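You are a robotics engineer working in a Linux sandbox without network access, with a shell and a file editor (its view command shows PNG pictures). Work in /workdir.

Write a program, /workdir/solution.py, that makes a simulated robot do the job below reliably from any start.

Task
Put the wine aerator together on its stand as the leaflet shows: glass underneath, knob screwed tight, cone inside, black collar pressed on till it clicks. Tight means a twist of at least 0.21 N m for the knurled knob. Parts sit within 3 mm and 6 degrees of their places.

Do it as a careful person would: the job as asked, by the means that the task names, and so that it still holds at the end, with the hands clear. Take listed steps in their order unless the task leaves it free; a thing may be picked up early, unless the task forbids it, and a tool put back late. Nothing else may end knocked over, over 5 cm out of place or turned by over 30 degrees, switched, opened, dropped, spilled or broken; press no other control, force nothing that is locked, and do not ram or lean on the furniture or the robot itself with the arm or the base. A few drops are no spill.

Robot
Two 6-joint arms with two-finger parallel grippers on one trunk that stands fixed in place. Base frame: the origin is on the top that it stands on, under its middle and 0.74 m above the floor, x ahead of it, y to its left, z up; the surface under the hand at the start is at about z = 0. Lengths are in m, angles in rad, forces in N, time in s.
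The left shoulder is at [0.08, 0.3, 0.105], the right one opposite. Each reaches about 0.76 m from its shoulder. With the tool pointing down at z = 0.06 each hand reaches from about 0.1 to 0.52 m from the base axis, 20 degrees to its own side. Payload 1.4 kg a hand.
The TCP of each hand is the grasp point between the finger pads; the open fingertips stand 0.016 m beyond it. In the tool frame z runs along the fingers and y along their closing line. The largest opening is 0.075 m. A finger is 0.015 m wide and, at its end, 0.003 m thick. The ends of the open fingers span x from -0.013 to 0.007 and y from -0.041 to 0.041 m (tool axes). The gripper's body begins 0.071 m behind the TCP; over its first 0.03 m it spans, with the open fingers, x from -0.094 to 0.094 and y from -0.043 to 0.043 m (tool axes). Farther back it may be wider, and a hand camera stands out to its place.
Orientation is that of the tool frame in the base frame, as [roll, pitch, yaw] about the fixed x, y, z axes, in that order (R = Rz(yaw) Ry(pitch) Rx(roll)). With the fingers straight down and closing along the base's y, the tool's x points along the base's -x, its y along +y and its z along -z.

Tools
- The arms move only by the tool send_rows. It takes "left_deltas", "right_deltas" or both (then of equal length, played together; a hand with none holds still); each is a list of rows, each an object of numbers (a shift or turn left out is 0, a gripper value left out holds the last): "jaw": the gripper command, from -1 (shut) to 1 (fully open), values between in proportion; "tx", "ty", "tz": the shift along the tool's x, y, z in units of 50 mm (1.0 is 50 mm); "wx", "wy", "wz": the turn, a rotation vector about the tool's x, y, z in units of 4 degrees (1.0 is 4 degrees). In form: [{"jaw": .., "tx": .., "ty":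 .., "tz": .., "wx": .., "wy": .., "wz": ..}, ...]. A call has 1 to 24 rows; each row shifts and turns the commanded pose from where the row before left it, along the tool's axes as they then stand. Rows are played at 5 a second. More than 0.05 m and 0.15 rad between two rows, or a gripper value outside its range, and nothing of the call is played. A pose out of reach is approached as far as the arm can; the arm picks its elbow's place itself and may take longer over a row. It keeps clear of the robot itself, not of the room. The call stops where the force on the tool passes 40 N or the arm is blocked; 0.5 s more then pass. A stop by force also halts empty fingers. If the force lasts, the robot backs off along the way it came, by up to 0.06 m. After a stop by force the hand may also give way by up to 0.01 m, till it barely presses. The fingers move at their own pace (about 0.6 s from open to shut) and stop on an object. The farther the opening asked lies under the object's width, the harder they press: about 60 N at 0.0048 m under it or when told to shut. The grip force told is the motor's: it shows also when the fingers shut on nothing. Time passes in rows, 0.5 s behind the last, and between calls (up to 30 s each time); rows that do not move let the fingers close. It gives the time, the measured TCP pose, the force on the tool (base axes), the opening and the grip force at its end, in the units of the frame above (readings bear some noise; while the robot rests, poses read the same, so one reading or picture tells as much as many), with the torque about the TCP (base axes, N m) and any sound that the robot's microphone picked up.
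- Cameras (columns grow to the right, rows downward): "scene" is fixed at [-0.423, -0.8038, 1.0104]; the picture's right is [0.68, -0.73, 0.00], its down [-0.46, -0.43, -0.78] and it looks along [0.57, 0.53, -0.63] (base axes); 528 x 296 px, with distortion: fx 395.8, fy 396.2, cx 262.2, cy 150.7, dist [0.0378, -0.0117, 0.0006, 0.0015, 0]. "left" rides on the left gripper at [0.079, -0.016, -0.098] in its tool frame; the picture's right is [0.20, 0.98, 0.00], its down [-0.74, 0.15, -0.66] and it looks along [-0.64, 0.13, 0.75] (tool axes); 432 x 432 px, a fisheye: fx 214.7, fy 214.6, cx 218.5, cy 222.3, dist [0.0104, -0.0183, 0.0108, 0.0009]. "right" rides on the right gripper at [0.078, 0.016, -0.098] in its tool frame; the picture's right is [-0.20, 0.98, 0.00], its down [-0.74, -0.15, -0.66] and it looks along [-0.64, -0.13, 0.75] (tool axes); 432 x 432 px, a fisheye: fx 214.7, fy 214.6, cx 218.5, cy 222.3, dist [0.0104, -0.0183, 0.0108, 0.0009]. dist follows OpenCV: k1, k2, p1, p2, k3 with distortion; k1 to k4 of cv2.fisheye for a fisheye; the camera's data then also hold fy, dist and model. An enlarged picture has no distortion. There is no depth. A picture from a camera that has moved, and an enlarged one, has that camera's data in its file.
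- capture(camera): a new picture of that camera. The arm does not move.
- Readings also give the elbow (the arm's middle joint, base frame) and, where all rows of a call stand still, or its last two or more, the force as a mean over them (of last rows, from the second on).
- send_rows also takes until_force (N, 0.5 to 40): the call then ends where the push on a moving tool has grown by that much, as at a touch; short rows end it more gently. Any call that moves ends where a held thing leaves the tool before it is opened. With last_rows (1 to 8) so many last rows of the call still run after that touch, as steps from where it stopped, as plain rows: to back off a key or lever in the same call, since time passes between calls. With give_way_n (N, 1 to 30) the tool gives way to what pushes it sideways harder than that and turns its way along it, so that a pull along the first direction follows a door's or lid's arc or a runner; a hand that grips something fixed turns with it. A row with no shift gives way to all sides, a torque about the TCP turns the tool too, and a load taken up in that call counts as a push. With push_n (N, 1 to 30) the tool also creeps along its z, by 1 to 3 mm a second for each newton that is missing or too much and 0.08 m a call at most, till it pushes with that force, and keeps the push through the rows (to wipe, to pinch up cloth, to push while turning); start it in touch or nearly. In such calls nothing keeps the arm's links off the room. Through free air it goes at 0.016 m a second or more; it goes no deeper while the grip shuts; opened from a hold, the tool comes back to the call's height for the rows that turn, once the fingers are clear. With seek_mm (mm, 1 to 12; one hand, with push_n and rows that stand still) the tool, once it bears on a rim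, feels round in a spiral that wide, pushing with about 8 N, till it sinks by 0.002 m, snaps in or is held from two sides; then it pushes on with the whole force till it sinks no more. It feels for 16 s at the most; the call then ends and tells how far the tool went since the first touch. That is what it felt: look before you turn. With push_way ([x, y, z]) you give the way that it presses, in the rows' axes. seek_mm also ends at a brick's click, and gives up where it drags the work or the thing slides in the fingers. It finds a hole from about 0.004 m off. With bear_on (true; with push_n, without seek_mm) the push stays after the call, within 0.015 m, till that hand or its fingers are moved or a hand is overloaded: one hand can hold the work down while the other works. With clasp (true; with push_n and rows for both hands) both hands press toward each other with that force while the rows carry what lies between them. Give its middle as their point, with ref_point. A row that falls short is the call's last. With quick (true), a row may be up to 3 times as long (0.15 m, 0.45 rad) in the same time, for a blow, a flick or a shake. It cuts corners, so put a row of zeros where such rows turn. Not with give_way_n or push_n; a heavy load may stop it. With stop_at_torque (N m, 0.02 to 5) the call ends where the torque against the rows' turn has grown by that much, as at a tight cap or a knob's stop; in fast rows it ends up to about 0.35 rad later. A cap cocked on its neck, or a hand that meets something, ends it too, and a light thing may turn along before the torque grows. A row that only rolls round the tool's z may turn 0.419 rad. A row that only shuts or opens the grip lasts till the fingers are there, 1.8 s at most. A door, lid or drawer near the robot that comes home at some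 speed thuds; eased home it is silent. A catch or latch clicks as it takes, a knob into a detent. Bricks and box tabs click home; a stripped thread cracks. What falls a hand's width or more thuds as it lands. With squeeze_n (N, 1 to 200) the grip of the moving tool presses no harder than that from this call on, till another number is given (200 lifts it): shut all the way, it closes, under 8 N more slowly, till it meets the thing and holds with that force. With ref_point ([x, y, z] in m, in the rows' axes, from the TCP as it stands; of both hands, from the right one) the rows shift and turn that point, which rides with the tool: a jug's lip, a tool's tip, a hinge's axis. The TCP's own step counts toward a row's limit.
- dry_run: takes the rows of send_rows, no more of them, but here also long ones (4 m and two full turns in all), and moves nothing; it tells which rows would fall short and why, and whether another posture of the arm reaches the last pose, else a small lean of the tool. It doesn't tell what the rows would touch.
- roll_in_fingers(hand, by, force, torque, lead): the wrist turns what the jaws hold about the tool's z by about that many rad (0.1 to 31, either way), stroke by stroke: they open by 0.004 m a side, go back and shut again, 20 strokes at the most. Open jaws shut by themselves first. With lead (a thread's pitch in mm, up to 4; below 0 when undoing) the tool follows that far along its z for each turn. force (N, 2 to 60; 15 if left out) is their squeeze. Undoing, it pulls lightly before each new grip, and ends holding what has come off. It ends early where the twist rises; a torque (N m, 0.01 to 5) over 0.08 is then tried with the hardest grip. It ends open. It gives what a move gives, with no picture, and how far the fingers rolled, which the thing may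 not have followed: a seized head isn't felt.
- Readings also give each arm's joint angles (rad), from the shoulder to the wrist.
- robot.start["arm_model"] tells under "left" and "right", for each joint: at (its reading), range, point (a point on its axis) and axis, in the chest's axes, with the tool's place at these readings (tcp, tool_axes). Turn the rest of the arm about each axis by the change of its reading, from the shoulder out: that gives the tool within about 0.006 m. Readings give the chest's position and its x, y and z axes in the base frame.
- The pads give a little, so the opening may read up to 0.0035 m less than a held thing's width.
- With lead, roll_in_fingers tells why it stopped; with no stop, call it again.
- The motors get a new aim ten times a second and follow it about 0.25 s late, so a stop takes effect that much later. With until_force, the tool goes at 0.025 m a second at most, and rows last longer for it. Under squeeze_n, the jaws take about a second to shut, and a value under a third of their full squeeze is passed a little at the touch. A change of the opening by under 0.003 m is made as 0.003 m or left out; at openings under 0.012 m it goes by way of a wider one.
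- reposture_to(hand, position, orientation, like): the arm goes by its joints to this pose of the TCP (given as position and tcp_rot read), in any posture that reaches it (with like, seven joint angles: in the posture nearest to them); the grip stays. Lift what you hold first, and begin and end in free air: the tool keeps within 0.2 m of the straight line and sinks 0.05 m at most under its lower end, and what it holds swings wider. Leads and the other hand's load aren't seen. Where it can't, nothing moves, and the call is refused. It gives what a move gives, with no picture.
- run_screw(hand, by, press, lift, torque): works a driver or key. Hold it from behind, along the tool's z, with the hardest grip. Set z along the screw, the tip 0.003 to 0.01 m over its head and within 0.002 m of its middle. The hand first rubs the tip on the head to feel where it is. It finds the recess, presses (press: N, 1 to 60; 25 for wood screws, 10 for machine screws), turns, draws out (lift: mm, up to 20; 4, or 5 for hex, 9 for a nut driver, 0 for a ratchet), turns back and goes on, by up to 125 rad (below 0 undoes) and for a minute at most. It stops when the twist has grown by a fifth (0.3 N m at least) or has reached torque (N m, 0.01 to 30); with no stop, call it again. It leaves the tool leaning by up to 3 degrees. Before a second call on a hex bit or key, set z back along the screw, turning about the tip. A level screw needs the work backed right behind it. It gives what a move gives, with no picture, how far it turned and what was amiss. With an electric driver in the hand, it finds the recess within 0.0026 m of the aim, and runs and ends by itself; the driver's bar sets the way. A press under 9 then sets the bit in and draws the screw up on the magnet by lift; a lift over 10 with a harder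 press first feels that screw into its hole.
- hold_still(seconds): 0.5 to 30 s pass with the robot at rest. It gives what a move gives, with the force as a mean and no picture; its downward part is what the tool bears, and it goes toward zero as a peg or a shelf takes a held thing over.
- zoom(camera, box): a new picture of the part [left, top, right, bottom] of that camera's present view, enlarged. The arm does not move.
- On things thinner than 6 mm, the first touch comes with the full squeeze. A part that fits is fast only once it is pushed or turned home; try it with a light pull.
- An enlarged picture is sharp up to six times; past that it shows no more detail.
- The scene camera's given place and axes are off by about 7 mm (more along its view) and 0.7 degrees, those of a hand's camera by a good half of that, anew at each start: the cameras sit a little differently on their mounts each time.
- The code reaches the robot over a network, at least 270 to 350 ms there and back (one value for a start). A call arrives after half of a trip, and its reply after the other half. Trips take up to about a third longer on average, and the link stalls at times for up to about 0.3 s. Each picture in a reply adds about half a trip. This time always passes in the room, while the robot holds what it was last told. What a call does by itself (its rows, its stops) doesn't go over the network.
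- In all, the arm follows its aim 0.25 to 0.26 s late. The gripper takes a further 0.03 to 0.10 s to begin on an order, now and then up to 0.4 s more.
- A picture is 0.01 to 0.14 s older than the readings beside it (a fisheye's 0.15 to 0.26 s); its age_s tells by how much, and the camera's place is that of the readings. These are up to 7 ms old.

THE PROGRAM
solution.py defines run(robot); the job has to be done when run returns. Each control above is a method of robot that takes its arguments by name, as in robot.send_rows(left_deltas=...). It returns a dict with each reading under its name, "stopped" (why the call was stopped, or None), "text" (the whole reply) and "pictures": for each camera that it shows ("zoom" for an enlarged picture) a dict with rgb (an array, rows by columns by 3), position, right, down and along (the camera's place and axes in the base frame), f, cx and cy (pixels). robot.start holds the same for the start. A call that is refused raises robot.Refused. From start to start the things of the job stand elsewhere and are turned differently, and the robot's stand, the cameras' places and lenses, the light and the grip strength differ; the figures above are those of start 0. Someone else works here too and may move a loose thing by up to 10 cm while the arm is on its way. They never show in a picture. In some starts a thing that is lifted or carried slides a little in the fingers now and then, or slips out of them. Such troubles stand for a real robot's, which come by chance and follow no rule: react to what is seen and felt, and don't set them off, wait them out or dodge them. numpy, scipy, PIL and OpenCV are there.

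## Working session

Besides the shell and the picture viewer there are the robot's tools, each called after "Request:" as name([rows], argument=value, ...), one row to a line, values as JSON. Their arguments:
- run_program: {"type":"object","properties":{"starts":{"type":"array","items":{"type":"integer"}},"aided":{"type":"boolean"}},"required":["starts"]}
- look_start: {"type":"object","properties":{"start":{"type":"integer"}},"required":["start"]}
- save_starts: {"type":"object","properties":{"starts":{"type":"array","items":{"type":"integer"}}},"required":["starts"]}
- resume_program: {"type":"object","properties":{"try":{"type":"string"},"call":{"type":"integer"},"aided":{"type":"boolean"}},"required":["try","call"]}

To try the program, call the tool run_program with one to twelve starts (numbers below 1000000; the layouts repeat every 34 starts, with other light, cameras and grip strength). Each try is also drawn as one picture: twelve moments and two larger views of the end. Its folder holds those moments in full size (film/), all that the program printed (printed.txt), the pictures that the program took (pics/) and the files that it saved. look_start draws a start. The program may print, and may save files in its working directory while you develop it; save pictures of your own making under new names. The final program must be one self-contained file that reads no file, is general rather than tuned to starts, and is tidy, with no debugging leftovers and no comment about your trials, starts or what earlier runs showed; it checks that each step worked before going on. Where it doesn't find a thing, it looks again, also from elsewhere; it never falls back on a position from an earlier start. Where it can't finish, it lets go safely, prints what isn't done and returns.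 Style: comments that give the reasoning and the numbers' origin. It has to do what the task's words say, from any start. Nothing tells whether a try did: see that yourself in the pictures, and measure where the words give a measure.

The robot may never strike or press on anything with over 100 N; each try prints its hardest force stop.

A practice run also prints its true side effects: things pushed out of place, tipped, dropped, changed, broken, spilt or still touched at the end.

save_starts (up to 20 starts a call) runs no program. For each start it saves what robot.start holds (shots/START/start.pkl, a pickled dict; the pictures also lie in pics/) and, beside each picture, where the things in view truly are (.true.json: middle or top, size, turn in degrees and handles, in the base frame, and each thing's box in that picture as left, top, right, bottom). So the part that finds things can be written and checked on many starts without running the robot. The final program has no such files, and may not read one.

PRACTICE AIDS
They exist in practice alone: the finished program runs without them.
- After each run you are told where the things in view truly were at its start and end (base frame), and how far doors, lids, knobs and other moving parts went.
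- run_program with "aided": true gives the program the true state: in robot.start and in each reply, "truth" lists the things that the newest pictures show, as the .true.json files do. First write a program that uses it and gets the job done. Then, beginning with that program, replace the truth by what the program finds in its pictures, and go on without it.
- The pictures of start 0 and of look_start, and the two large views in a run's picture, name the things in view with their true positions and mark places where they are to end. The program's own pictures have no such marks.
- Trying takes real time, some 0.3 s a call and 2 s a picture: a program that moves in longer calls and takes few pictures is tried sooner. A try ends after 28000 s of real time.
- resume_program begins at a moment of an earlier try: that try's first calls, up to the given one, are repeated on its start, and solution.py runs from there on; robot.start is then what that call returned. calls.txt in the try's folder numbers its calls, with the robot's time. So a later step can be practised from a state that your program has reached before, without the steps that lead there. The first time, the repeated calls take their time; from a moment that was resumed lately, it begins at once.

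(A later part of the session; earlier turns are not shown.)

```bash
cd /workdir && cat src/fit.py src/shape.py src/cam.py; cat exp/harness.py exp/util.py exp/e17.py
```

```text
def soft_picture(view):
    if not hasattr(view, "soft"):
        a = np.sqrt(view.rgb.astype(np.float32) + 12)
        a = a @ np.float32([[1 / 3, 0.8, 0.4], [1 / 3, 0, -0.8], [1 / 3, -0.8, 0.4]])
        a[..., 0], a[..., 1:] = cv2.GaussianBlur(a[..., 0], (0, 0), 0.7), cv2.GaussianBlur(a[..., 1:], (0, 0), 1.2)
        view.soft = a
        view.gy, view.gx = np.gradient(a, axis=(0, 1))
        view.grain = max(0.012, float(np.percentile(np.linalg.norm(view.gx, axis=2)[view.rgb.max(2) > 25], 50)))
    return view.soft


def visible_edges(shape, eye, step):
    E = shape.edges(eye, step)
    E = E[E[:, 6] > 0]
    return E if shape.clear else E[~shape.hides(E[:, :3], eye)]


def outline(view, shape, T, others=(), px=4.0, margin=3):
    """The edge points of a shape at pose T that the view can see."""
    eye = apply(inv(T), view.T[:3, 3])
    E = visible_edges(shape, eye, px * np.linalg.norm(eye - shape.middle) / view.f[0])
    u = view.project(apply(T, E[:, :3]))
    E = E[(u > margin).all(1) & (u < view.size - 1 - margin).all(1)]
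    for other, To, slack in others:
        if not other.clear:
            back = inv(To)
            E = E[~other.hides(apply(back @ T, E[:, :3]), apply(back, view.T[:3, 3]), slack)]
    return E


def in_picture(view, T, E):
    P = apply(T, E[:, :3])
    u = view.project(P)
    t = unit(view.project(P + 1e-4 * E[:, 3:6] @ T[:3, :3].T) - u)
    return P, u, t[:, ::-1] * [-1, 1]


def contrast(view, u, n, offsets):
    """How strongly the picture changes across the edge at each offset, from 0 to 1."""
    soft_picture(view)
    at = (u[:, None, None] + offsets[:, None, None] * n[:, None, None] + np.array([-1.5, 0, 1.5])[:, None] * (n[:, ::-1] * [-1, 1])[:, None, None])
    at = at.astype(np.float32).reshape(len(u), -1, 2)
    gx, gy = (cv2.remap(g, at, None, cv2.INTER_LINEAR).reshape(len(u), -1, 3, 3).mean(2) for g in (view.gx, view.gy))
    nx, ny = n[:, 0, None, None], n[:, 1, None, None]
    across, along = np.linalg.norm(gx * nx + gy * ny, axis=2), np.linalg.norm(gx * ny - gy * nx, axis=2)
    return across, np.maximum(across - along, 0) ** 2 / (across ** 2 + (3 * view.grain) ** 2)


def nearest_edges(view, u, n, reach):
    s = np.arange(-reach - 1, reach + 1.01, 0.5)
    g, sure = contrast(view, u, n, s)
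    a, b, c = g[:, :-2], g[:, 1:-1], g[:, 2:]
    score = np.where((b >= a) & (b > c), sure[:, 1:-1], 0)
    k = (score * np.exp(-(s[1:-1] / reach) ** 2)).argmax(1)
    i = np.arange(len(u))
    a, b, c = a[i, k], b[i, k], c[i, k]
    return s[k + 1] + 0.25 * np.clip((a - c) / np.minimum(a - 2 * b + c, -1e-9), -1, 1), score[i, k]


def nudge(T, x, centre):
    R = rot(x[3:])
    return pose(R, centre + x[:3] - R @ centre) @ T


def pixel_slopes(view, P, u, n, origin):
    """By how many pixels each edge point moves across its edge for a shift, and a turn about the origin."""
    J = ((view.project(P + 1e-5 * np.eye(3)[:, None]) - u) * n).sum(-1).T / 1e-5
    return np.c_[J, np.cross(P - origin, J)]


def refine(view, E, T, info, reaches=(4, 3, 2, 1.5, 1.5), T0=None):
    T0 = T if T0 is None else T0
    for reach in reaches:
        P, u, n = in_picture(view, T, E)
        d, w = nearest_edges(view, u, n, reach)
        J, off = pixel_slopes(view, P, u, n, T[:3, 3]), between(T0, T)
        x = np.zeros(6)
        for scale in (reach / 2, reach / 3, reach / 3):
            k = w * E[:, 6] / (1 + ((d - J @ x) / scale) ** 2) ** 2
            H = (J.T * k) @ J / 4
            x = np.linalg.solve(H + info, (J.T * k) @ d / 4 - info @ off)
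        T = nudge(T, x, T[:3, 3])
    return T, H, float(k.sum() / E[:, 6].sum())


def weakest_support(view, E, T, telling):
    """The share of an outline that lies on edges: among the telling points, or those that hold it against the least resisted shift.

    One long straight edge, the table's say, bears out a third of the column's outline, but next to nothing of this."""
    P, u, n = in_picture(view, T, E)
    d, w = nearest_edges(view, u, n, 1.5)
    J, w = pixel_slopes(view, P, u, n, T[:3, 3])[:, :3], w / (1 + 4 * d * d) ** 2
    return min(np.linalg.eigvals(np.linalg.pinv(J.T @ J) @ (J.T * w) @ J).real.min(), w[telling].sum() / max(telling.sum(), 20))


def edge_maps(view, blur):
    """For twelve directions, how much more like an edge each pixel is than its surroundings."""
    if not hasattr(view, "maps"):
        soft_picture(view)
        sharp = []
        for a in np.arange(12) * np.pi / 12:
            c, s = np.float32(np.cos(a)), np.float32(np.sin(a))
            smear = np.zeros((7, 7), np.float32)
            for t in np.linspace(-2.4, 2.4, 9):
                smear[int(round(3 + t * c)), int(round(3 - t * s))] += 1 / 9
            across, along = (np.sqrt(cv2.transform(cv2.filter2D(g, -1, smear) ** 2, np.ones((1, 3))))
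                             for g in (view.gx * c + view.gy * s, view.gx * s - view.gy * c))
            sharp.append(np.maximum(across - along, 0) ** 2 / (across ** 2 + np.float32(2.5 * view.grain) ** 2))
        view.maps = {0: sharp}
    if blur not in view.maps:
        maps = np.array([cv2.GaussianBlur(m, (0, 0), blur) - 0.7 * cv2.blur(m, (int(6 * blur + 10) | 1,) * 2) for m in view.maps[0]])
        maps[:, [0, -1]] = maps[:, :, [0, -1]] = 0
        view.maps[blur] = maps * np.float32(np.hypot(blur, 1.5) / 2)
    return view.maps[blur]


def edge_scores(view, E, poses, blur):
    """How well an outline lies on the picture's edges at each of many poses."""
    maps, out = edge_maps(view, blur), []
    E = E.astype(np.float32)
    for i in range(0, len(poses), 500):
        T = (inv(view.T) @ poses[i:i + 500]).astype(np.float32)
        u = view.pixels(apply(T, E[:, :3]))
        t = view.pixels(apply(T, E[:, :3] + 0.001 * E[:, 3:6])) - u
        way = np.rint(np.arctan2(t[..., 0], -t[..., 1]) * (12 / np.pi)).astype(int) % 12
        x, y = (np.clip(u[..., k] + 0.5, 0, view.size[k] - 1).astype(int) for k in (0, 1))
        out.append(maps[way, y, x] @ E[:, 6] / max(E[:, 6].sum(), 1))
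    return np.concatenate(out)


def nudged(T, X):
    return pose(rot(X[:, 3:]) @ T[:3, :3], T[:3, 3] + X[:, :3])


def search(view, E, T0, cov, keep=5):
    """Likely poses: draw many, keep the best that differ, and draw round those again on sharper maps."""
    E = E[np.linspace(0, len(E) - 1, min(len(E), 110)).astype(int)]
    J = pixel_slopes(view, *in_picture(view, T0, E), T0[:3, 3])
    metric, info = J.T @ J / len(J), np.linalg.inv(cov)
    rng = np.random.default_rng(0)
    scatter = np.sqrt(np.trace(metric @ cov))
    blur = float(np.clip(2 ** np.round(np.log2(scatter / 3.5)), 1, 16))
    X = rng.multivariate_normal(np.zeros(6), 2 * cov, int(np.clip(600 * scatter, 600, 9000)), check_valid="ignore")
    X[0] = 0
    while True:
        score = edge_scores(view, E, nudged(T0, X), blur) - 0.0015 * ((X @ info) * X).sum(1)
        best = []
        for _ in range(keep if blur == 1 else 16):
            best.append(X[score.argmax()])
            score[(((X - best[-1]) @ metric) * (X - best[-1])).sum(1) < (1.3 * blur) ** 2] = -9
        if blur == 1:
            return nudged(T0, np.array(best))
        steps = rng.multivariate_normal(np.zeros(6), np.linalg.inv(info + metric / (0.45 * blur) ** 2), 200, check_valid="ignore")
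        steps[0] = 0
        X = (np.array(best)[:, None] + steps).reshape(-1, 6)
        blur /= 2


def locate(view, shape, T0, cov, others=()):
    """Fit a shape whose pose is T0 with covariance cov (shift, then turn about its origin)."""
    E = outline(view, shape, T0, others)
    if len(E) < 20:
        return T0, np.zeros((6, 6)), 0.0
    info = np.linalg.inv(cov)
    fits = [refine(view, E, T, info, (4, 3, 2, 1.5), T0) for T in (T0, *search(view, E, T0, cov))]
    T = max(fits, key=lambda fit: fit[2] - 0.002 * between(T0, fit[0]) @ info @ between(T0, fit[0]))[0]
    E = outline(view, shape, T, others, 3.0)
    if len(E) < 20:
        return T0, np.zeros((6, 6)), 0.0
    return refine(view, E, T, info, (3, 2, 1.5, 1.5), T0)


def fit_floor(view, P, origin):
    """The error that a fit keeps however many edge points it has, from the model's dimensions and the edges' blur."""
    middle = P.mean(0)
    ray = middle - view.T[:3, 3]
    far, size = np.linalg.norm(ray), np.sqrt(((P - middle) ** 2).sum(1).mean())
    side = 0.00012 + 0.25 * far / view.f[0]
    cov = np.diag([side ** 2] * 3 + [(0.7 * side / size) ** 2] * 3)
    cov[:3, :3] += np.outer(ray, ray) * (0.5 * side / size) ** 2
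    A = about(origin - middle)
    return A @ cov @ A.T

def edge_points(a, b, step, weight):
    n = max(1, int(round(np.linalg.norm(b - a) / step)))
    t = (np.arange(n)[:, None] + 0.5) / n
    return np.c_[a + t * (b - a), np.tile(unit(b - a), (n, 1)), np.full(n, weight)]


class Lathe:
    CELL = 0.00025

    def __init__(self, profile, at=(0, 0, 0), box=None):
        p = np.array([(*v, 1)[:3] for v in profile], float)
        self.rz, self.weight = p[:, :2] / 1000, p[:, 2]
        self.at = np.array(at) / 1000
        self.box = None if box is None else np.array(box) / 1000
        self.table = None

    def raster(self):
        self.cell = max(self.CELL, np.ptp(self.rz, axis=0).max() / 800)
        self.low, self.high = np.array([0, self.rz[:, 1].min() - 0.002]), self.rz.max(0) + 0.002
        grid = np.stack(np.meshgrid(*[np.arange(a, b + self.cell, self.cell) for a, b in zip(self.low, self.high)], indexing="ij"), -1)
        poly = np.where((self.rz[:, :1] == 0) & (np.arange(2) == 0), -1.0, self.rz)
        poly = np.array([q for a, b, c in zip(self.rz, poly, np.roll(self.rz, 1, 0)) for q in ((a,) if a[0] else (b, a) if c[0] == 0 else (a, b))])
        dist, inside = np.full(grid.shape[:2], np.inf), np.zeros(grid.shape[:2], bool)
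        for a, b in zip(poly, np.roll(poly, -1, 0)):
            t = np.clip((grid - a) @ (b - a) / max((b - a) @ (b - a), 1e-12), 0, 1)
            dist = np.minimum(dist, np.linalg.norm(grid - a - t[..., None] * (b - a), axis=-1))
            if a[1] != b[1]:
                cut = a[0] + (grid[..., 1] - a[1]) * (b[0] - a[0]) / (b[1] - a[1])
                inside ^= ((a[1] > grid[..., 1]) != (b[1] > grid[..., 1])) & (grid[..., 0] < cut)
        self.table = np.where(inside, -dist, dist).astype(np.float32)

    def distance(self, P):
        if self.table is None:
            self.raster()
        x, y, z = P[..., 0] - self.at[0], P[..., 1] - self.at[1], P[..., 2] - self.at[2]
        r = np.hypot(x, y) if self.box is None else np.maximum(np.maximum(abs(x) - self.box[0], abs(y) - self.box[1]), 0)
        rc, zc = np.minimum(r, self.high[0]), np.clip(z, self.low[1], self.high[1])
        d = self.table[(rc / self.cell + 0.5).astype(int), ((zc - self.low[1]) / self.cell + 0.5).astype(int)]
        out = np.hypot(r - rc, z - zc)
        return np.where(out > 0, np.hypot(d, out), d)

    def edges(self, eye, step):
        """Points, directions and weights of the creases and, seen from eye, the outlines."""
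        out = []

        def corners(r, z):
            return np.c_[np.array([[1, 1], [-1, 1], [-1, -1], [1, -1]]) * (self.box + r), np.full(4, z)]

        x, y, height = eye - self.at
        for (r, z), w, (r2, z2), w2 in zip(self.rz, self.weight, np.roll(self.rz, -1, 0), np.roll(self.weight, -1)):
            if r == 0:
                continue
            if self.box is not None:
                c = corners(r, z)
                for a, b, e in zip(c, np.roll(c, -1, 0), corners(r2, z2)):
                    if w:
                        out.append(edge_points(a, b, step, w))
                    if r2 and abs(z2 - z) > 0.0045:
                        out.append(edge_points(a, e, step, max(w, w2)))
                continue
            if w:
                t = np.linspace(0, 2 * np.pi, max(8, int(2 * np.pi * r / step)), endpoint=False)
                o = np.ones_like(t)
                out.append(np.c_[r * np.cos(t), r * np.sin(t), z * o, -np.sin(t), np.cos(t), 0 * o, w * o])
            if z2 > z + 0.0035:
                c = (r + (r2 - r) / (z2 - z) * (height - z)) / max(np.hypot(x, y), 1e-6)
                for t in np.arctan2(y, x) + np.array([-1, 1]) * np.arccos(np.clip(c, -1, 1)):
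                    way = np.array([np.cos(t), np.sin(t), 0])
                    out.append(edge_points(r * way + z * UP, r2 * way + z2 * UP, step, float(abs(c) < 1)))
        out = np.vstack(out)
        out[:, :3] += self.at
        return out

    def corners(self):
        r = self.rz[:, 0].max() + (np.zeros(2) if self.box is None else self.box)
        return self.at + np.array([[-r[0], -r[1], self.rz[:, 1].min()], [r[0], r[1], self.rz[:, 1].max()]])


class Shape:
    def __init__(self, *solids, clear=False):
        self.solids, self.clear = solids, clear
        c = np.vstack([s.corners() for s in solids])
        self.low, self.high = c.min(0), c.max(0)
        self.middle, self.radius = (self.low + self.high) / 2, np.linalg.norm(self.high - self.low) / 2

    def distance(self, P):
        return np.min([s.distance(P) for s in self.solids], 0)

    def edges(self, eye, step):
        return np.vstack([s.edges(eye, step) for s in self.solids])

    def hides(self, P, eye, slack=-0.0003):
        """Which points lie behind this shape, by marching along the rays to the eye."""
        hidden = np.zeros(len(P), bool)
        way = unit(eye - P)
        mid = ((self.middle - P) * way).sum(1)
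        half = np.sqrt(np.maximum((self.radius + 0.005) ** 2 - ((self.middle - P) ** 2).sum(1) + mid ** 2, 0))
        t, end = np.maximum(mid - half, 0), np.minimum(mid + half, np.linalg.norm(eye - P, axis=1))
        live = np.nonzero(t < end)[0]
        while len(live):
            steps = t[live, None] + np.arange(6) * 0.0012
            d = self.distance(P[live, None] + steps[..., None] * way[live, None])
            hidden[live] = (d < slack).any(1)
            t[live] = steps[:, -1] + np.maximum(d[:, -1] - slack, 0.0012)
            live = live[~hidden[live] & (t[live] < end[live])]
        return hidden

    def skin(self):
        """Some points that span the surface."""
        P = self.edges(np.array([1.0, 0, 0]), 0.004)[:, :3]
        picked = [0]
        gap = np.linalg.norm(P - P[0], axis=1)
        while len(picked) < 40:
            picked.append(gap.argmax())
            gap = np.minimum(gap, np.linalg.norm(P - P[picked[-1]], axis=1))
        return P[picked]

class View:
    def __init__(self, pic):
        self.rgb = pic["rgb"]
        self.T = pose(Rotation.from_matrix(np.array([pic["right"], pic["down"], pic["along"]]).T).as_matrix(), pic["position"])
        self.f = np.array([pic["f"], pic.get("fy", pic["f"])])
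        self.c = np.array([pic["cx"], pic["cy"]])
        self.model = pic.get("model")
        self.dist = pic.get("dist")
        self.size = np.array(self.rgb.shape[1::-1])

    def pixels(self, P):
        x, y, z = P[..., 0], P[..., 1], P[..., 2]
        if self.model == "fisheye":
            k, r = self.dist, np.hypot(x, y) + 1e-12
            t = np.minimum(np.arctan2(r, z), 1.5)
            s = t * (1 + t * t * (k[0] + t * t * (k[1] + t * t * (k[2] + t * t * k[3])))) / r
            x, y = x * s, y * s
        else:
            z = np.maximum(z, 1e-3)
            x, y = x / z, y / z
            if self.model == "radial":
                k, r2 = self.dist, np.minimum(x * x + y * y, 2.0)
                s = 1 + r2 * (k[0] + r2 * (k[1] + r2 * k[4]))
                x, y = x * s + 2 * k[2] * x * y + k[3] * (r2 + 2 * x * x), y * s + k[2] * (r2 + 2 * y * y) + 2 * k[3] * x * y
        return np.stack([x * float(self.f[0]) + float(self.c[0]), y * float(self.f[1]) + float(self.c[1])], -1)

    def project(self, P):
        return self.pixels((np.asarray(P) - self.T[:3, 3]) @ self.T[:3, :3])

    def halved(self):
        """The same view with half as many pixels each way, and so with half the grain."""
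        half = copy.copy(self)
        half.size, half.f, half.c = self.size // 2, self.f / 2, (self.c - 0.5) / 2
        half.rgb = cv2.resize(self.rgb[:2 * half.size[1], :2 * half.size[0]], tuple(half.size.tolist()), interpolation=cv2.INTER_AREA)
        return half

    def box(self, P):
        """The pixel box to enlarge so as to see the points P. A fisheye's enlargement spans the box's straightened corners."""
        C = (P - self.T[:3, 3]) @ self.T[:3, :3]
        flat = np.clip(C[:, :2] / np.maximum(C[:, 2:], 0.01), -1.5, 1.5)
        middle = (flat.min(0) + flat.max(0)) / 2
        half = self.size / self.f * max((np.ptp(flat, axis=0) * self.f / self.size).max(), 1 / 6) / 2
        if half.max() > 0.8:
            return None
        t, o = np.linspace(-1, 1, 9), np.ones(9)
        left, top, right, bottom = (self.pixels(np.c_[middle + half * np.c_[x, y], o]) for x, y in ((-o, t), (t, -o), (o, t), (t, o)))
        low = np.clip([left[:, 0].max(), top[:, 1].max()], 0, self.size - 24)
        high = np.clip([right[:, 0].min(), bottom[:, 1].min()], low + 24, self.size)
        return [*low.tolist(), *high.tolist()]
import pickle,time,traceback,os
class Spy:
    """counts calls, keeps the last truth"""
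    def __init__(s,robot,n=0): s.robot=robot; s.start=robot.start; s.Refused=robot.Refused; s.n=n; s.truth=tru(robot.start); s.clock=robot.start['clock']; s.job=None; s.fresh=set(s.truth); s.was_held=set(); s.last=None
    def __getattr__(s,k):
        f=getattr(s.robot,k)
        def g(**a):
            if s.clock>3200: raise RuntimeError('too long')
            s.n+=1; r=f(**a); t=tru(r); s.clock=r.get('clock',s.clock); s.last=r
            if k!='send_rows': s.fresh=set(t)
            for n,v in t.items():
                o=s.truth.get(n); held=s.job is not None and s.job.belief.parent.get(n) in SIDE
                if o and not held and n not in s.was_held and (np.linalg.norm(np.subtract(v['centre'],o['centre']))>.0035 or abs(v['tilt']-o['tilt'])>5) and n!='knob':
                    print('   MOVED',s.n,n,o['centre'],'->',v['centre'],o['yaw'],v['yaw'],'tilt',v['tilt'])
                s.was_held=(set(s.was_held)-{n})|({n} if held else set())
            s.truth.update(t)
            if k=='send_rows':
                extra=[l for l in r['text'].split('\n') if not l.startswith(('left_','right_','clock','chest','stops so far','left joints allow','right joints allow'))]
                if any(extra): print('   TEXT',s.n,' | '.join(extra)[:300])
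            return r
        return g
def dev(base):
  class Dev(base):
    fits=[]
    def say(s,*a): print('%3d %4.0fs cpu%4.0f'%(s.robot.n,s.robot.clock,time.process_time()),*a,flush=True)
    def note(s,view,name,T0,T,q,m,n,cov=None):
        t=s.robot.truth.get(name); e=''
        if t: e=(1000*(apply(T,SHAPES[name].middle)-t['centre'])).round(0)
        print('      fit%d@%d %s %s q=%.2f m=%.1f n=%d move'%(len(s.fits),s.robot.n,view.camera,name,q,m,n),err(T0,T),'vs truth',e)
        s.fits.append(dict(view={k:getattr(view,k) for k in ('T','f','c','model','dist','size','camera')},name=name,T0=T0,T=T,q=q,m=m,n=n,cov=cov,call=s.robot.n,truth=dict(s.robot.truth),
            things={k:s.belief.pose(k) for k in SHAPES if k in s.belief.local},parent=dict(s.belief.parent),hands={h:(s.belief.pose(h),s.opening[h],s.belief.joints[h]+s.belief.correction(h)) for h in SIDE}))
    def dump(s): pickle.dump(s.fits,open('fits.pkl','wb'))
    def advance(s,name):
        s.checkpoint(); super().advance(name)
    def checkpoint(s):
        def plain(v):
            if isinstance(v,View): return ('View',{a:getattr(v,a) for a in ('rgb','T','f','c','model','dist','size')})
            if isinstance(v,Grip): return ('Grip',v.__dict__)
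            if isinstance(v,Trace): return ('Trace',v.__dict__)
            if isinstance(v,dict): return {k:plain(x) for k,x in v.items()}
            return v
        p=s.planner
        d=dict(belief=s.belief.__dict__,planner=dict(rest=p.rest,failed=p.failed,barred=p.barred,free=p.free.points,table=p.table.points),truth=s.robot.truth,
               more=plain({k:v for k,v in s.__dict__.items() if k not in ('belief','planner','robot','reply')}))
        pickle.dump(d,open('ck_%d.pkl'%s.robot.n,'wb')); s.dump()
  return Dev
def restore(cls,robot,run,n):
    d=pickle.load(open(f'/workdir/runs/{run}/ck_{n}.pkl','rb')); s=cls.__new__(cls); s.robot=Spy(robot,n); s.robot.job=s; s.robot.truth={**d['truth'],**s.robot.truth}
    s.belief=Belief(); s.belief.__dict__.update(d['belief'])
    def full(v):
        if isinstance(v,tuple) and len(v)==2 and v[0]=='View': o=View.__new__(View); o.__dict__.update(v[1]); return o
        if isinstance(v,tuple) and len(v)==2 and v[0]=='Grip': return Grip(**{'key':0,**v[1]})
        if isinstance(v,tuple) and len(v)==2 and v[0]=='Trace': return Trace(**v[1])
        if isinstance(v,dict): return {k:full(x) for k,x in v.items()}
        return v
    s.__dict__.update(full(d['more'])); s.planner=p=Planner(s.belief); p.rest=d['planner']['rest']; p.failed=d['planner']['failed']; p.barred=d['planner'].get('barred',p.barred); p.free=ConvexHull(d['planner']['free']); p.table=ConvexHull(d['planner']['table'])
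    s.reply=robot.start
    return s
def logged(f):
    """run f with all prints going to log.txt; print only a digest"""
    import sys,io
    out=sys.stdout; sys.stdout=open('log.txt','w',buffering=1)
    try: f()
    except Exception: traceback.print_exc(file=sys.stdout)
    sys.stdout.close(); sys.stdout=out
    L=open('log.txt').read().split('\n')
    print('\n'.join(l[:130] for l in [l for l in L[:-3] if l.startswith(('Trouble',))][:4]+L[-3:]))
np.set_printoptions(precision=4,suppress=True,linewidth=170)
def err(A,B):
    return np.r_[1000*(B[:3,3]-A[:3,3]),np.degrees(rotvec(B[:3,:3]@A[:3,:3].T))].round(1)
SHORT={'slate base':'base','drip dish':'dish','small tasting glass':'glass','square column':'column','wooden arm':'arm','knurled knob':'knob','aerator body':'body','spreader cone':'cone','pouring collar':'collar','sediment sieve':'sieve','wine aerator leaflet':'leaflet'}
def tru(r): return {SHORT.get(t['name'],t['name']):t for t in r.get('truth') or []}
def truth_pose(t,name):
    s=SHAPES[name]; R=turn(2,np.radians(t['yaw']))
    if name=='column' and t['tilt']>45: R=R@turn(1,-np.pi/2)
    return pose(p=t['centre'])@R@pose(p=-s.middle)
def verdict(j):
    """errors of the parts against their places, by the last truth"""
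    for c in ('scene','left','right'): j.robot.capture(camera=c)
    t=j.robot.truth
    if 'base' not in t: return 'no truth'
    T={'base':truth_pose(t['base'],'base')}; o=[]; T['base'][2,3]=0
    for n,s in STEPS.items():
        T[n]=T[s.on]@(shift(z=KNOB_HOME) if n=='knob' else shift(z=.078) if n=='collar' else seat_of(n))
        if n in t:
            d=1000*np.linalg.norm(apply(T[n],SHAPES[n].middle)-t[n]['centre'])
            if d>2.1 or t[n]['tilt']>3: o.append('%s %.1fmm %.0fdeg'%(n,d,t[n]['tilt']))
            if n in ('dish','body','collar'): T[n][:3,3]=t[n]['centre']-SHAPES[n].middle
    return o
def finish(j):
    try: j.work()
    finally: j.say('DONE',len(j.done),verdict(j)); j.dump()
class Logging:
    def scan(j,cam,*a):
        j.say('scan',cam,list(j.lost)); super().scan(cam,*a)
    def panorama(j,cam,P):
        v=super().panorama(cam,P)
        if v is not None:
            k=j.robot.n; cv2.imwrite(f'pano_{k}_{cam}.png',v.rgb[:,:,::-1])
            pickle.dump(dict(view={a:getattr(v,a) for a in ('T','f','c','model','dist','size','camera')},truth=dict(j.robot.truth),belief=j.belief.__dict__,opening=j.opening,
              things={n:j.belief.pose(n) for n in SHAPES if n in j.belief.local}),open(f'pano_{k}_{cam}.pkl','wb'))
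        return v
    def find_lost(j):
        names=list(j.lost)
        if names and j.planner.table is not None: j.checkpoint()
        super().find_lost()
        for n in names:
            t=j.robot.truth.get(n)
            if t and n in j.belief.local:
                T=j.belief.pose(n); j.say('FOUND',n,j.belief.parent[n],(1000*(apply(T,SHAPES[n].middle)-t['centre'])).round(0),'tilt %.0f/%.0f'%(np.degrees(np.arccos(np.clip(T[2,2],-1,1))),t['tilt']))
class J(Logging,Job): pass
def run(robot):
    def f():
        j=dev(J)(Spy(robot)); j.robot.job=j; finish(j)
    logged(f)
```

```bash
cd /workdir && cat src/plan.py
```

```text
@dataclasses.dataclass
class Grip:
    """A way to hold a part."""
    hand: str
    tool: np.ndarray   # the tool's pose in the part's frame
    width: float
    cost: float
    bite: np.ndarray   # the point between the pads, in the part's frame
    turns: float       # how freely the part turns about its axis there, from 0 to 1
    key: tuple         # what tells it from the part's other grips

    def play(self, mm, degrees):
        """A covariance for the part's pose in the fingers. They centre it and square it up, but let it slide and swivel."""
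        closing = self.tool[:3, 1]
        A = own_twists(pose(np.c_[np.cross(closing, UP), closing, UP], self.bite))
        return A @ spread(mm * np.array([1, 0.3, 1]), degrees * np.array([0.3, 1, self.turns])) @ A.T

    @property
    def opening(self):
        """Coming in, the jaws leave 9 mm a side for what is not known of the part's place."""
        return min(self.width + 0.018, 0.075)

    @property
    def parting(self):
        """Letting go, 6 mm a side will do, and 4 mm on the cone's stem."""
        return min(self.width + (0.012 if self.width > 0.015 else 0.008), 0.075)


@dataclasses.dataclass
class Visit:
    """How a hand comes to a part, or leaves it, at one place."""
    cost: float
    grip: Grip
    spin: np.ndarray = None   # a turn about the part's axis under which it looks the same
    way: np.ndarray = None    # from the grip to where the open jaws are clear of it


@dataclasses.dataclass
class Plan:
    """How to take a part and set it down: in its seat, or at a spot on the table."""
    cost: float
    take: Visit = None
    give: Visit = None
    spot: np.ndarray = None


def cheapest(options):
    return min((option for option in options if np.isfinite(option.cost)), key=lambda option: option.cost, default=None)


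def spins(name):
    n = STEPS[name].ways or 36
    return turn(2, np.arange(n) * 2 * np.pi / n)


def grips(name, steep=False):
    """The jaws close across the part's axis and lean about their closing line.

    With a positive lean the camera is low and sees under the part; about 30 degrees is best for that, and for the
    wrist's reach over the stand. Steep leans are for a part that lies on its side."""
    step = STEPS[name]
    leans = (-55, -42, -30, -18, -5, 10, 20, 28, 36, 43, 48, 53, 60) + ((-85, -70, 68, 76, 88) if steep else ())
    for k, (bite, width, turns) in enumerate(step.bites):
        for a, lean, hand in itertools.product(np.radians(turns), leans, SIDE):
            tool = shift(*np.array(bite) / 1000) @ turn(2, a) @ turn(1, np.pi - np.radians(lean)) @ shift(z=-step.pad / 1000)
            turning = 0 if not step.ways else 1 if len(turns) > 2 else 0.05
            cost = 0.4 * k + abs(np.sin(a)) + abs(lean - 30) / 60
            yield Grip(hand, tool, width / 1000, cost, np.array(bite) / 1000, turning, (hand, k, a, lean))


def moved_by(T, way):
    return pose(p=way) @ T


def push_bias(hand, q, point, force):
    """By how much the soft joints' aim has to lead for the tool to bear straight down at a point."""
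    return joint_twists(hand, q).T @ np.r_[-force * UP, np.cross(point, -force * UP)] / STIFFNESS


def outside(hull, P):
    """How far points lie outside a convex outline on the table."""
    return (P[..., :2] @ hull.equations[:, :2].T + hull.equations[:, 2]).max(-1)


class Planner:
    """Finds grips and paths that are in reach and keep clear of all that the belief holds."""

    def __init__(self, belief):
        self.belief = belief
        self.rest = {hand: belief.joints[hand] for hand in SIDE}
        around = np.array([unit(v) for v in itertools.product((-1, 0, 1), repeat=2)])
        robot = np.vstack([MAST_BALLS[:, :4], *(np.column_stack(arm_balls(hand, self.rest[hand], 0.075)[:2]) for hand in SIDE)])
        plates = [(0.06 + x, 0.3 * s + y) for x in (-0.035, 0.035) for y in (-0.1, 0.1) for s in (1, -1)]
        self.free = ConvexHull(np.vstack([(robot[:, None, :2] + robot[:, None, 3:] * around).reshape(-1, 2), plates]))
        self.table, self.floor, self.caution = None, 0, 1
        self.failed = collections.Counter()
        self.barred = {hand: [] for hand in SIDE}

    def map_room(self):
        """Walls may be near, but none runs between the robot and the things; between the things there is table."""
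        things = self.things()
        feet = {name: apply(T, SHAPES[name].skin)[:, :2] for name, T in things.items()}
        self.free = ConvexHull(np.vstack([self.free.points, *feet.values()]))
        self.table = ConvexHull(np.vstack([*feet.values(), [(0.06, -0.2), (0.06, 0.2), (0.2, 0)]]))

    def solve(self, hand, T):
        """The joints as they are to read for a true tool pose, and their margin to the limits."""
        q, margin = ik(hand, T)
        q = q - self.belief.correction(hand)
        return q, np.minimum(margin + 0.03, np.minimum(q - Q_LOW, Q_HIGH - q).min(-1))

    def things(self, without=()):
        b = self.belief
        return {name: b.pose(name) for name in SHAPES if name in b.local and name not in without and b.parent[name] not in SIDE}

    def clearance(self, hand, Q, opening, things, other_joints, load=None):
        """For each row of joints: the least room beyond the wanted air, up to 0.03 m, and the reach out of known space."""
        P, radii, air = arm_balls(hand, Q + self.belief.correction(hand), opening, load)
        gap = P[..., 2] - self.floor
        need = radii + self.caution * air
        for name, T in things.items():
            shape = SHAPES[name]
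            near = np.linalg.norm(P - apply(T, shape.middle), axis=-1) < shape.radius + need + 0.03
            if near.any():
                gap[near] = np.minimum(gap[near], shape.distance(apply(inv(T), P[near])) - (0.015 if name == "leaflet" else 0))
        other = OTHER[hand]
        centres, r, _ = arm_balls(other, other_joints, 0.075)
        fixed = np.vstack([MAST_BALLS[:12, :4] + [0, 0, 0, 0.004], np.c_[centres, r + 0.02][r > 0.01]])
        big = radii > 0.0025
        gap[:, big] = np.minimum(gap[:, big], Balls(fixed[:, :3], fixed[:, 3]).distance(P[:, big]))
        own = len(UPPER_BALLS) + len(FORE_BALLS)
        gap[:, own:] = np.minimum(gap[:, own:], guard_distance(P[:, own:]))
        for k in range(len(UPPER_BALLS)):
            gap[:, own + 2:] = np.minimum(gap[:, own + 2:], np.linalg.norm(P[:, own + 2:] - P[:, k:k + 1], axis=-1) - radii[k])
        return np.minimum((gap - need).min(-1), 0.03), np.maximum(outside(self.free, P[:, big]) + radii[big], 0).max(-1)

    def cost(self, hand, stations, opening, things):
        """What speaks against each of several series of tool poses; infinite where one is out of reach or collides."""
        Q, margin = self.solve(hand, stations)
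        margin = margin.min(0)
        cost = 3 * np.maximum(0.3 - margin, 0) + 0.5 * abs(Q[0, :, 4]) + 0.15 * abs(Q[0, :, 5])
        cost[margin < 0.05] = np.inf
        for q in self.barred[hand]:
            cost += 5 * np.exp(-(((Q - q) / 0.5) ** 2).sum(-1)).max(0)
        room, over = np.ones(len(cost)), np.zeros(len(cost))
        for rows in Q:
            ok = np.isfinite(cost)
            if not ok.any():
                break
            r, o = self.clearance(hand, rows[ok], opening, things, self.rest[OTHER[hand]])
            room[ok], over[ok] = np.minimum(room[ok], r), np.maximum(over[ok], o)
            cost[(room < 0) | (over > 0.12)] = np.inf
        return cost + 100 * np.maximum(0.004 - room, 0) + 12 * over

    def visit(self, name, grip, T, rise, opening, turns=None, extra=None):
        """The best way to have the part at pose T in this grip, with room to raise it and for the open jaws to come or go.

        The jaws come along their own line; where the arm lacks the reach for that, from above or level."""
        turns = spins(name) if turns is None else turns
        tool = T @ turns @ grip.tool
        things = {**self.things(), name: T}
        cost = self.cost(grip.hand, np.array([moved_by(tool, u * rise * UP) for u in (0, 0.5, 1)]), opening, things)
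        cost += 0 if extra is None else extra(tool)
        best = np.argsort(cost)[:min(8, np.isfinite(cost).sum())]
        back = -tool[best, :3, 2]
        options = []
        for k, way in enumerate((back, 0.7 * unit(0.2 * back + UP), unit(back * [1, 1, 0.25]))):
            stations = np.array([moved_by(tool[best], u * STAND_OFF * way) for u in (0.3, 0.6, 1)])
            total = grip.cost + self.failed[name, grip.key] + cost[best] + 0.5 * self.cost(grip.hand, stations, opening, things) + 0.5 * k
            options += [Visit(c, grip, turns[i], STAND_OFF * w) for c, i, w in zip(total, best, way)]
        return cheapest(options) or Visit(np.inf, grip)

    def rise(self, name):
        """How far a part is lifted straight up; from a seat it has to come all the way out."""
        return 0.03 if self.belief.parent[name] is None else STEPS[name].depth / 1000 + HOVER

    def take(self, name, grip):
        return self.visit(name, grip, self.belief.pose(name), self.rise(name), grip.opening)

    def give(self, name, grip):
        """How to set a part into its seat, with the seat's mouth in the camera's view and, for the collar, room to press."""
        step = STEPS[name]
        T = self.belief.pose(step.on) @ seat_of(name)
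        mouth = T[:3, 3] + step.depth / 1000 * UP

        def extra(tool):
            ray = unit(apply(inv(moved_by(tool, (step.depth / 1000 + 0.004) * UP) @ MOUNT[grip.hand]), mouth[None])[:, 0])
            cost = 10 * np.maximum(np.arccos(ray[:, 2]) - 0.7, 0)
            if name == "collar":
                Q = self.solve(grip.hand, tool)[0]
                Q = Q + [push_bias(grip.hand, q, mouth, PRESS) for q in Q]
                cost += 20 * np.maximum(0.05 - np.minimum(Q - Q_LOW, Q_HIGH - Q).min(-1), 0)
            return cost

        return self.visit(name, grip, T, step.depth / 1000 + HOVER, grip.parting, extra=extra)

    def relay(self, name, takes, gives, later):
        """A free place on the table where one grip can set the part down and another can take it up again later."""
        shape, things = SHAPES[name], {**later.things([name]), **self.things([name])}
        rests = RESTS[name][:2 if name == "column" else 1]
        rng = np.random.default_rng(0)
        kind = rng.integers(len(rests), size=4000)
        poses = pose(p=rng.uniform([0.05, -0.7, 0], [0.6, 0.7, 0], (4000, 3))) @ turn(2, rng.uniform(0, 2 * np.pi, 4000)) @ rests[kind]
        P = apply(poses, shape.skin)
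        robot = np.vstack([MAST_BALLS[:2], *FOOT_BALLS.values()])
        room = np.min([Balls(robot[:, :3], robot[:, 3] + 0.05).distance(P), *(SHAPES[n].distance(apply(inv(T), P)) for n, T in things.items())], (0, 2))
        good = np.nonzero((room > 0.03) & (outside(self.table, P).max(1) < 0))[0][:500 if STEPS[name].ways else 80]
        # Stood on end, the column tips at 7 degrees: that is the last choice.
        poses, total, chosen = poses[good], 8 * np.maximum(0.08 - room[good], 0) + 7 * kind[good], []
        for planner, visits in ((self, takes), (later, gives))[:2 if gives else 1]:
            visits = [v for hand in SIDE for v in sorted((v for v in visits if v.grip.hand == hand), key=lambda v: v.cost)[:12]]
            costs, things = [], planner.things([name])
            for v in visits:
                tool = (poses[:, None] @ spins(name)[::1 if STEPS[name].ways else 2] @ v.grip.tool).reshape(-1, 4, 4)
                stations = np.array([tool, moved_by(tool, 0.03 * UP), moved_by(tool, -STAND_OFF * tool[:, :3, 2])])
                costs.append(v.cost + planner.cost(v.grip.hand, stations, v.grip.opening, things).reshape(len(poses), -1).min(1))
            total = total + np.min(costs, 0)
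            chosen.append([visits[i] for i in np.argmin(costs, 0)])
        for i in np.argsort(total)[:min(10, np.isfinite(total).sum())]:
            give = self.visit(name, chosen[0][i].grip, poses[i], 0.03, chosen[0][i].grip.opening)
            if np.isfinite(give.cost):
                return Plan(total[i] + 3, chosen[0][i], give, poses[i])
        return Plan(np.inf)

    def takes(self, name):
        lying = self.belief.pose(name)[2, 2] < 0.7
        return [take for grip in grips(name, lying or name == "column") if np.isfinite((take := self.take(name, grip)).cost)]

    def gives(self, name):
        return [give for grip in grips(name, name == "column") if np.isfinite((give := self.give(name, grip)).cost)]

    def direct(self, name, takes):
        return cheapest(Plan(take.cost + give.cost, take, give) for take in takes for give in [self.give(name, take.grip)])

    def plan(self, name, held=None):
        """How to bring a part to its seat; by way of the table, where no one grip serves well at both ends."""
        takes = [Visit(0, held)] if held else self.takes(name)
        plans = [self.direct(name, takes) or Plan(np.inf)]
        if plans[0].cost > 9 and takes and (gives := self.gives(name)):
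            plans.append(self.relay(name, takes, gives, self))
        return cheapest(plans)

    def somehow(self, planning, *arguments):
        """Plan with all the air that is wanted round the arm; in a tight spot, with less."""
        for self.caution in (1, 0.6, 0.25):
            if found := planning(*arguments):
                break
        self.caution = 1
        return found

    def rescue(self, name):
        """How to move a part now, if the growing stand would bar the way to it by the time of its step."""
        later = copy.copy(self)
        later.belief = copy.deepcopy(self.belief)
        for other in itertools.takewhile(name.__ne__, STEPS):
            later.belief.put(other, STEPS[other].on, seat_of(other), spread(0, 0))
        costs = [min((take.cost for take in planner.takes(name)), default=np.inf) for planner in (self, later)]
        if costs[1] > costs[0] + 1.5 and (gives := later.gives(name)):
            return cheapest([self.relay(name, self.takes(name), gives, later)])
        return None

    def strokes(self):
        """The grip, the arrival and half the arc for turning the knob; 100 degrees at most, for the wrist's sake."""
        step = np.radians(5)
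        turns, things = turn(2, np.arange(72) * step), self.things()
        options = []
        for grip in grips("knob"):
            ends = [self.belief.pose("column") @ shift(z=z) for z in (KNOB_HOME, seat_of("knob")[2, 3])]
            cost = self.cost(grip.hand, np.array([T @ turns @ grip.tool for T in ends]), grip.parting, {n: T for n, T in things.items() if n != "knob"})
            for half in (10, 8, 6, 4, 3):
                worst = np.max([np.roll(cost, k) for k in range(-half, half + 1)], 0)
                if np.isfinite(worst.min()):
                    visit = self.visit("knob", grip, ends[1], 0, grip.opening, turns[[worst.argmin()]])
                    visit.cost, visit.half = visit.cost + worst.min() + 16 / half, half * step
                    options.append(visit)
        return cheapest(options)

    def choose_rest(self, hand):
        """A high pose for the idle arm: out of the other's way to the stand, inside the space that is known to be free,
        and with its camera on the stand. Each time this is asked anew, the directions that were chosen before count less."""
        bends = ((-0.15, 1.25, 1.2), (-0.15, 1.25, 1.4), (-0.15, 0.85, 1.3))
        Q = np.array([[yaw, *bend, side, roll] for yaw in np.radians(np.arange(-60, 91, 15)) for bend in bends
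                      for side in (0, -0.4, 0.4, -0.8, 0.8) for roll in (0, -0.8, 0.8, -1.5, 1.5)])
        room, over = self.clearance(hand, Q, 0.075, self.things(), self.rest[OTHER[hand]])
        P, base = arm_balls(hand, Q, 0.075)[0][:, len(UPPER_BALLS):], self.belief.pose("base")[:3, 3]
        lane = np.linspace(base + 0.25 * UP, [0.06, -0.3 * SIDE[hand], 0.35], 6)
        far = np.linalg.norm(P[:, :, None] - lane, axis=-1).min(1)
        rays = unit(apply(inv(fk(hand, Q) @ MOUNT[hand]), base + np.outer([0, 0.2], UP)))
        askew = np.clip(np.arccos(rays[..., 2]).max(1) - 0.65, 0, 1)
        cost = 100 * (0.03 - room) + 12 * over + 5 * np.maximum(0.4 - far[:, 0], 0) + 8 * np.maximum(0.25 - far.min(1), 0)
        cost += askew + abs(Q[:, [0, 4, 5]]) @ [0.1, 0.1, 0.03] + [self.failed[hand, round(yaw / 0.6)] for yaw in Q[:, 0]]
        self.rest[hand] = Q[cost.argmin()]
        self.failed[hand, round(self.rest[hand][0] / 0.6)] += 1

    def lookouts(self, hand):
        """High poses from which a hand's camera looks down over the table, and what speaks against each."""
        bends = ((-0.15, 1.25, 1.45), (-0.5, 1.7, 1.45), (0.1, 1.3, 1.45))
        Q = np.array([[yaw, *bend, side, 0] for yaw in np.radians(np.arange(-75, 91, 15)) for bend in bends for side in (0, -0.35, 0.35)])
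        room, over = self.clearance(hand, Q, 0.075, self.things(), self.belief.joints[OTHER[hand]])
        good = (room > 0.02) & (over < 0.1)
        return Q[good], 10 * over[good]

    def path(self, hand, start, goal, opening, load=None):
        """Joint waypoints from start to goal, or None: the shortest way through a net of poses, its legs checked as needed.

        The net is first made of raised and drawn-in poses over both ends, then also of random ones near these."""
        things, other = self.things(), self.belief.joints[OTHER[hand]]
        ends = np.array([start, goal])
        room, over = self.clearance(hand, ends, opening, things, other, load)

        def vias(q):
            T = fk(hand, q)
            inward = np.r_[[0.06, 0.3 * SIDE[hand]] - T[:2, 3], 0]
            moves = [z * UP + pull * unit(inward) for z in (0.03, 0.07, 0.13, 0.22, 0.32) for pull in (0, np.linalg.norm(inward) - 0.27)]
            return [*ik(hand, moved_by(T, moves))[0], [q[0], -0.15, 1.25, 1.2, 0, 0], [q[0], -0.15, 0.85, 1.3, 0, 0]]

        def allowed(Q, most, limit):
            """The room asked for grows from what there is at the ends to the most on the way."""
            away = np.linalg.norm(fk(hand, Q)[:, None, :3, 3] - fk(hand, ends)[:, :3, 3], axis=-1)
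            wanted = np.minimum((np.minimum(room, 0.004) - 0.003 + 7 * most * away).min(1), most)
            have, out = self.clearance(hand, Q, opening, things, other, load)
            return (have >= wanted) & (out < over.max() + limit)

        rng = np.random.default_rng(0)
        seeds = np.array([*ends, *vias(start), *vias(goal)])
        for extra, most, limit in ((0, 0.02, 0.02), (0, 0.02, 0.06), (120, 0.015, 0.06), (200, 0.006, 0.15)):
            nodes = seeds[rng.integers(len(seeds), size=extra)] + rng.normal(size=(extra, 6)) * rng.uniform(0.05, 0.4, (extra, 1))
            nodes = np.clip(np.vstack([seeds[2:], nodes]), Q_LOW + 0.06, Q_HIGH - 0.06)
            nodes = np.vstack([ends, nodes[allowed(nodes, most, limit)]])
            tips = fk(hand, nodes)[:, :3, 3]
            length = np.linalg.norm(tips - tips[:, None], axis=-1) + 0.05 * abs(nodes - nodes[:, None]).sum(-1) + 0.03
            checked = set()
            for _ in range(600):
                before = dijkstra(length, indices=1, return_predecessors=True)[1]
                if before[0] < 0:
                    break
                way = [0]
                while way[-1] != 1:
                    way.append(before[way[-1]])
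                legs = [leg for leg in zip(way, way[1:]) if leg not in checked]
                if not legs:
                    return nodes[way]
                i, j = legs[-1] if legs[-1][1] == 1 else legs[0]
                if allowed(np.linspace(nodes[i], nodes[j], 2 + int(abs(nodes[i] - nodes[j]).max() / 0.04)), most, limit).all():
                    checked |= {(i, j), (j, i)}
                else:
                    length[i, j] = length[j, i] = np.inf
        return None
```

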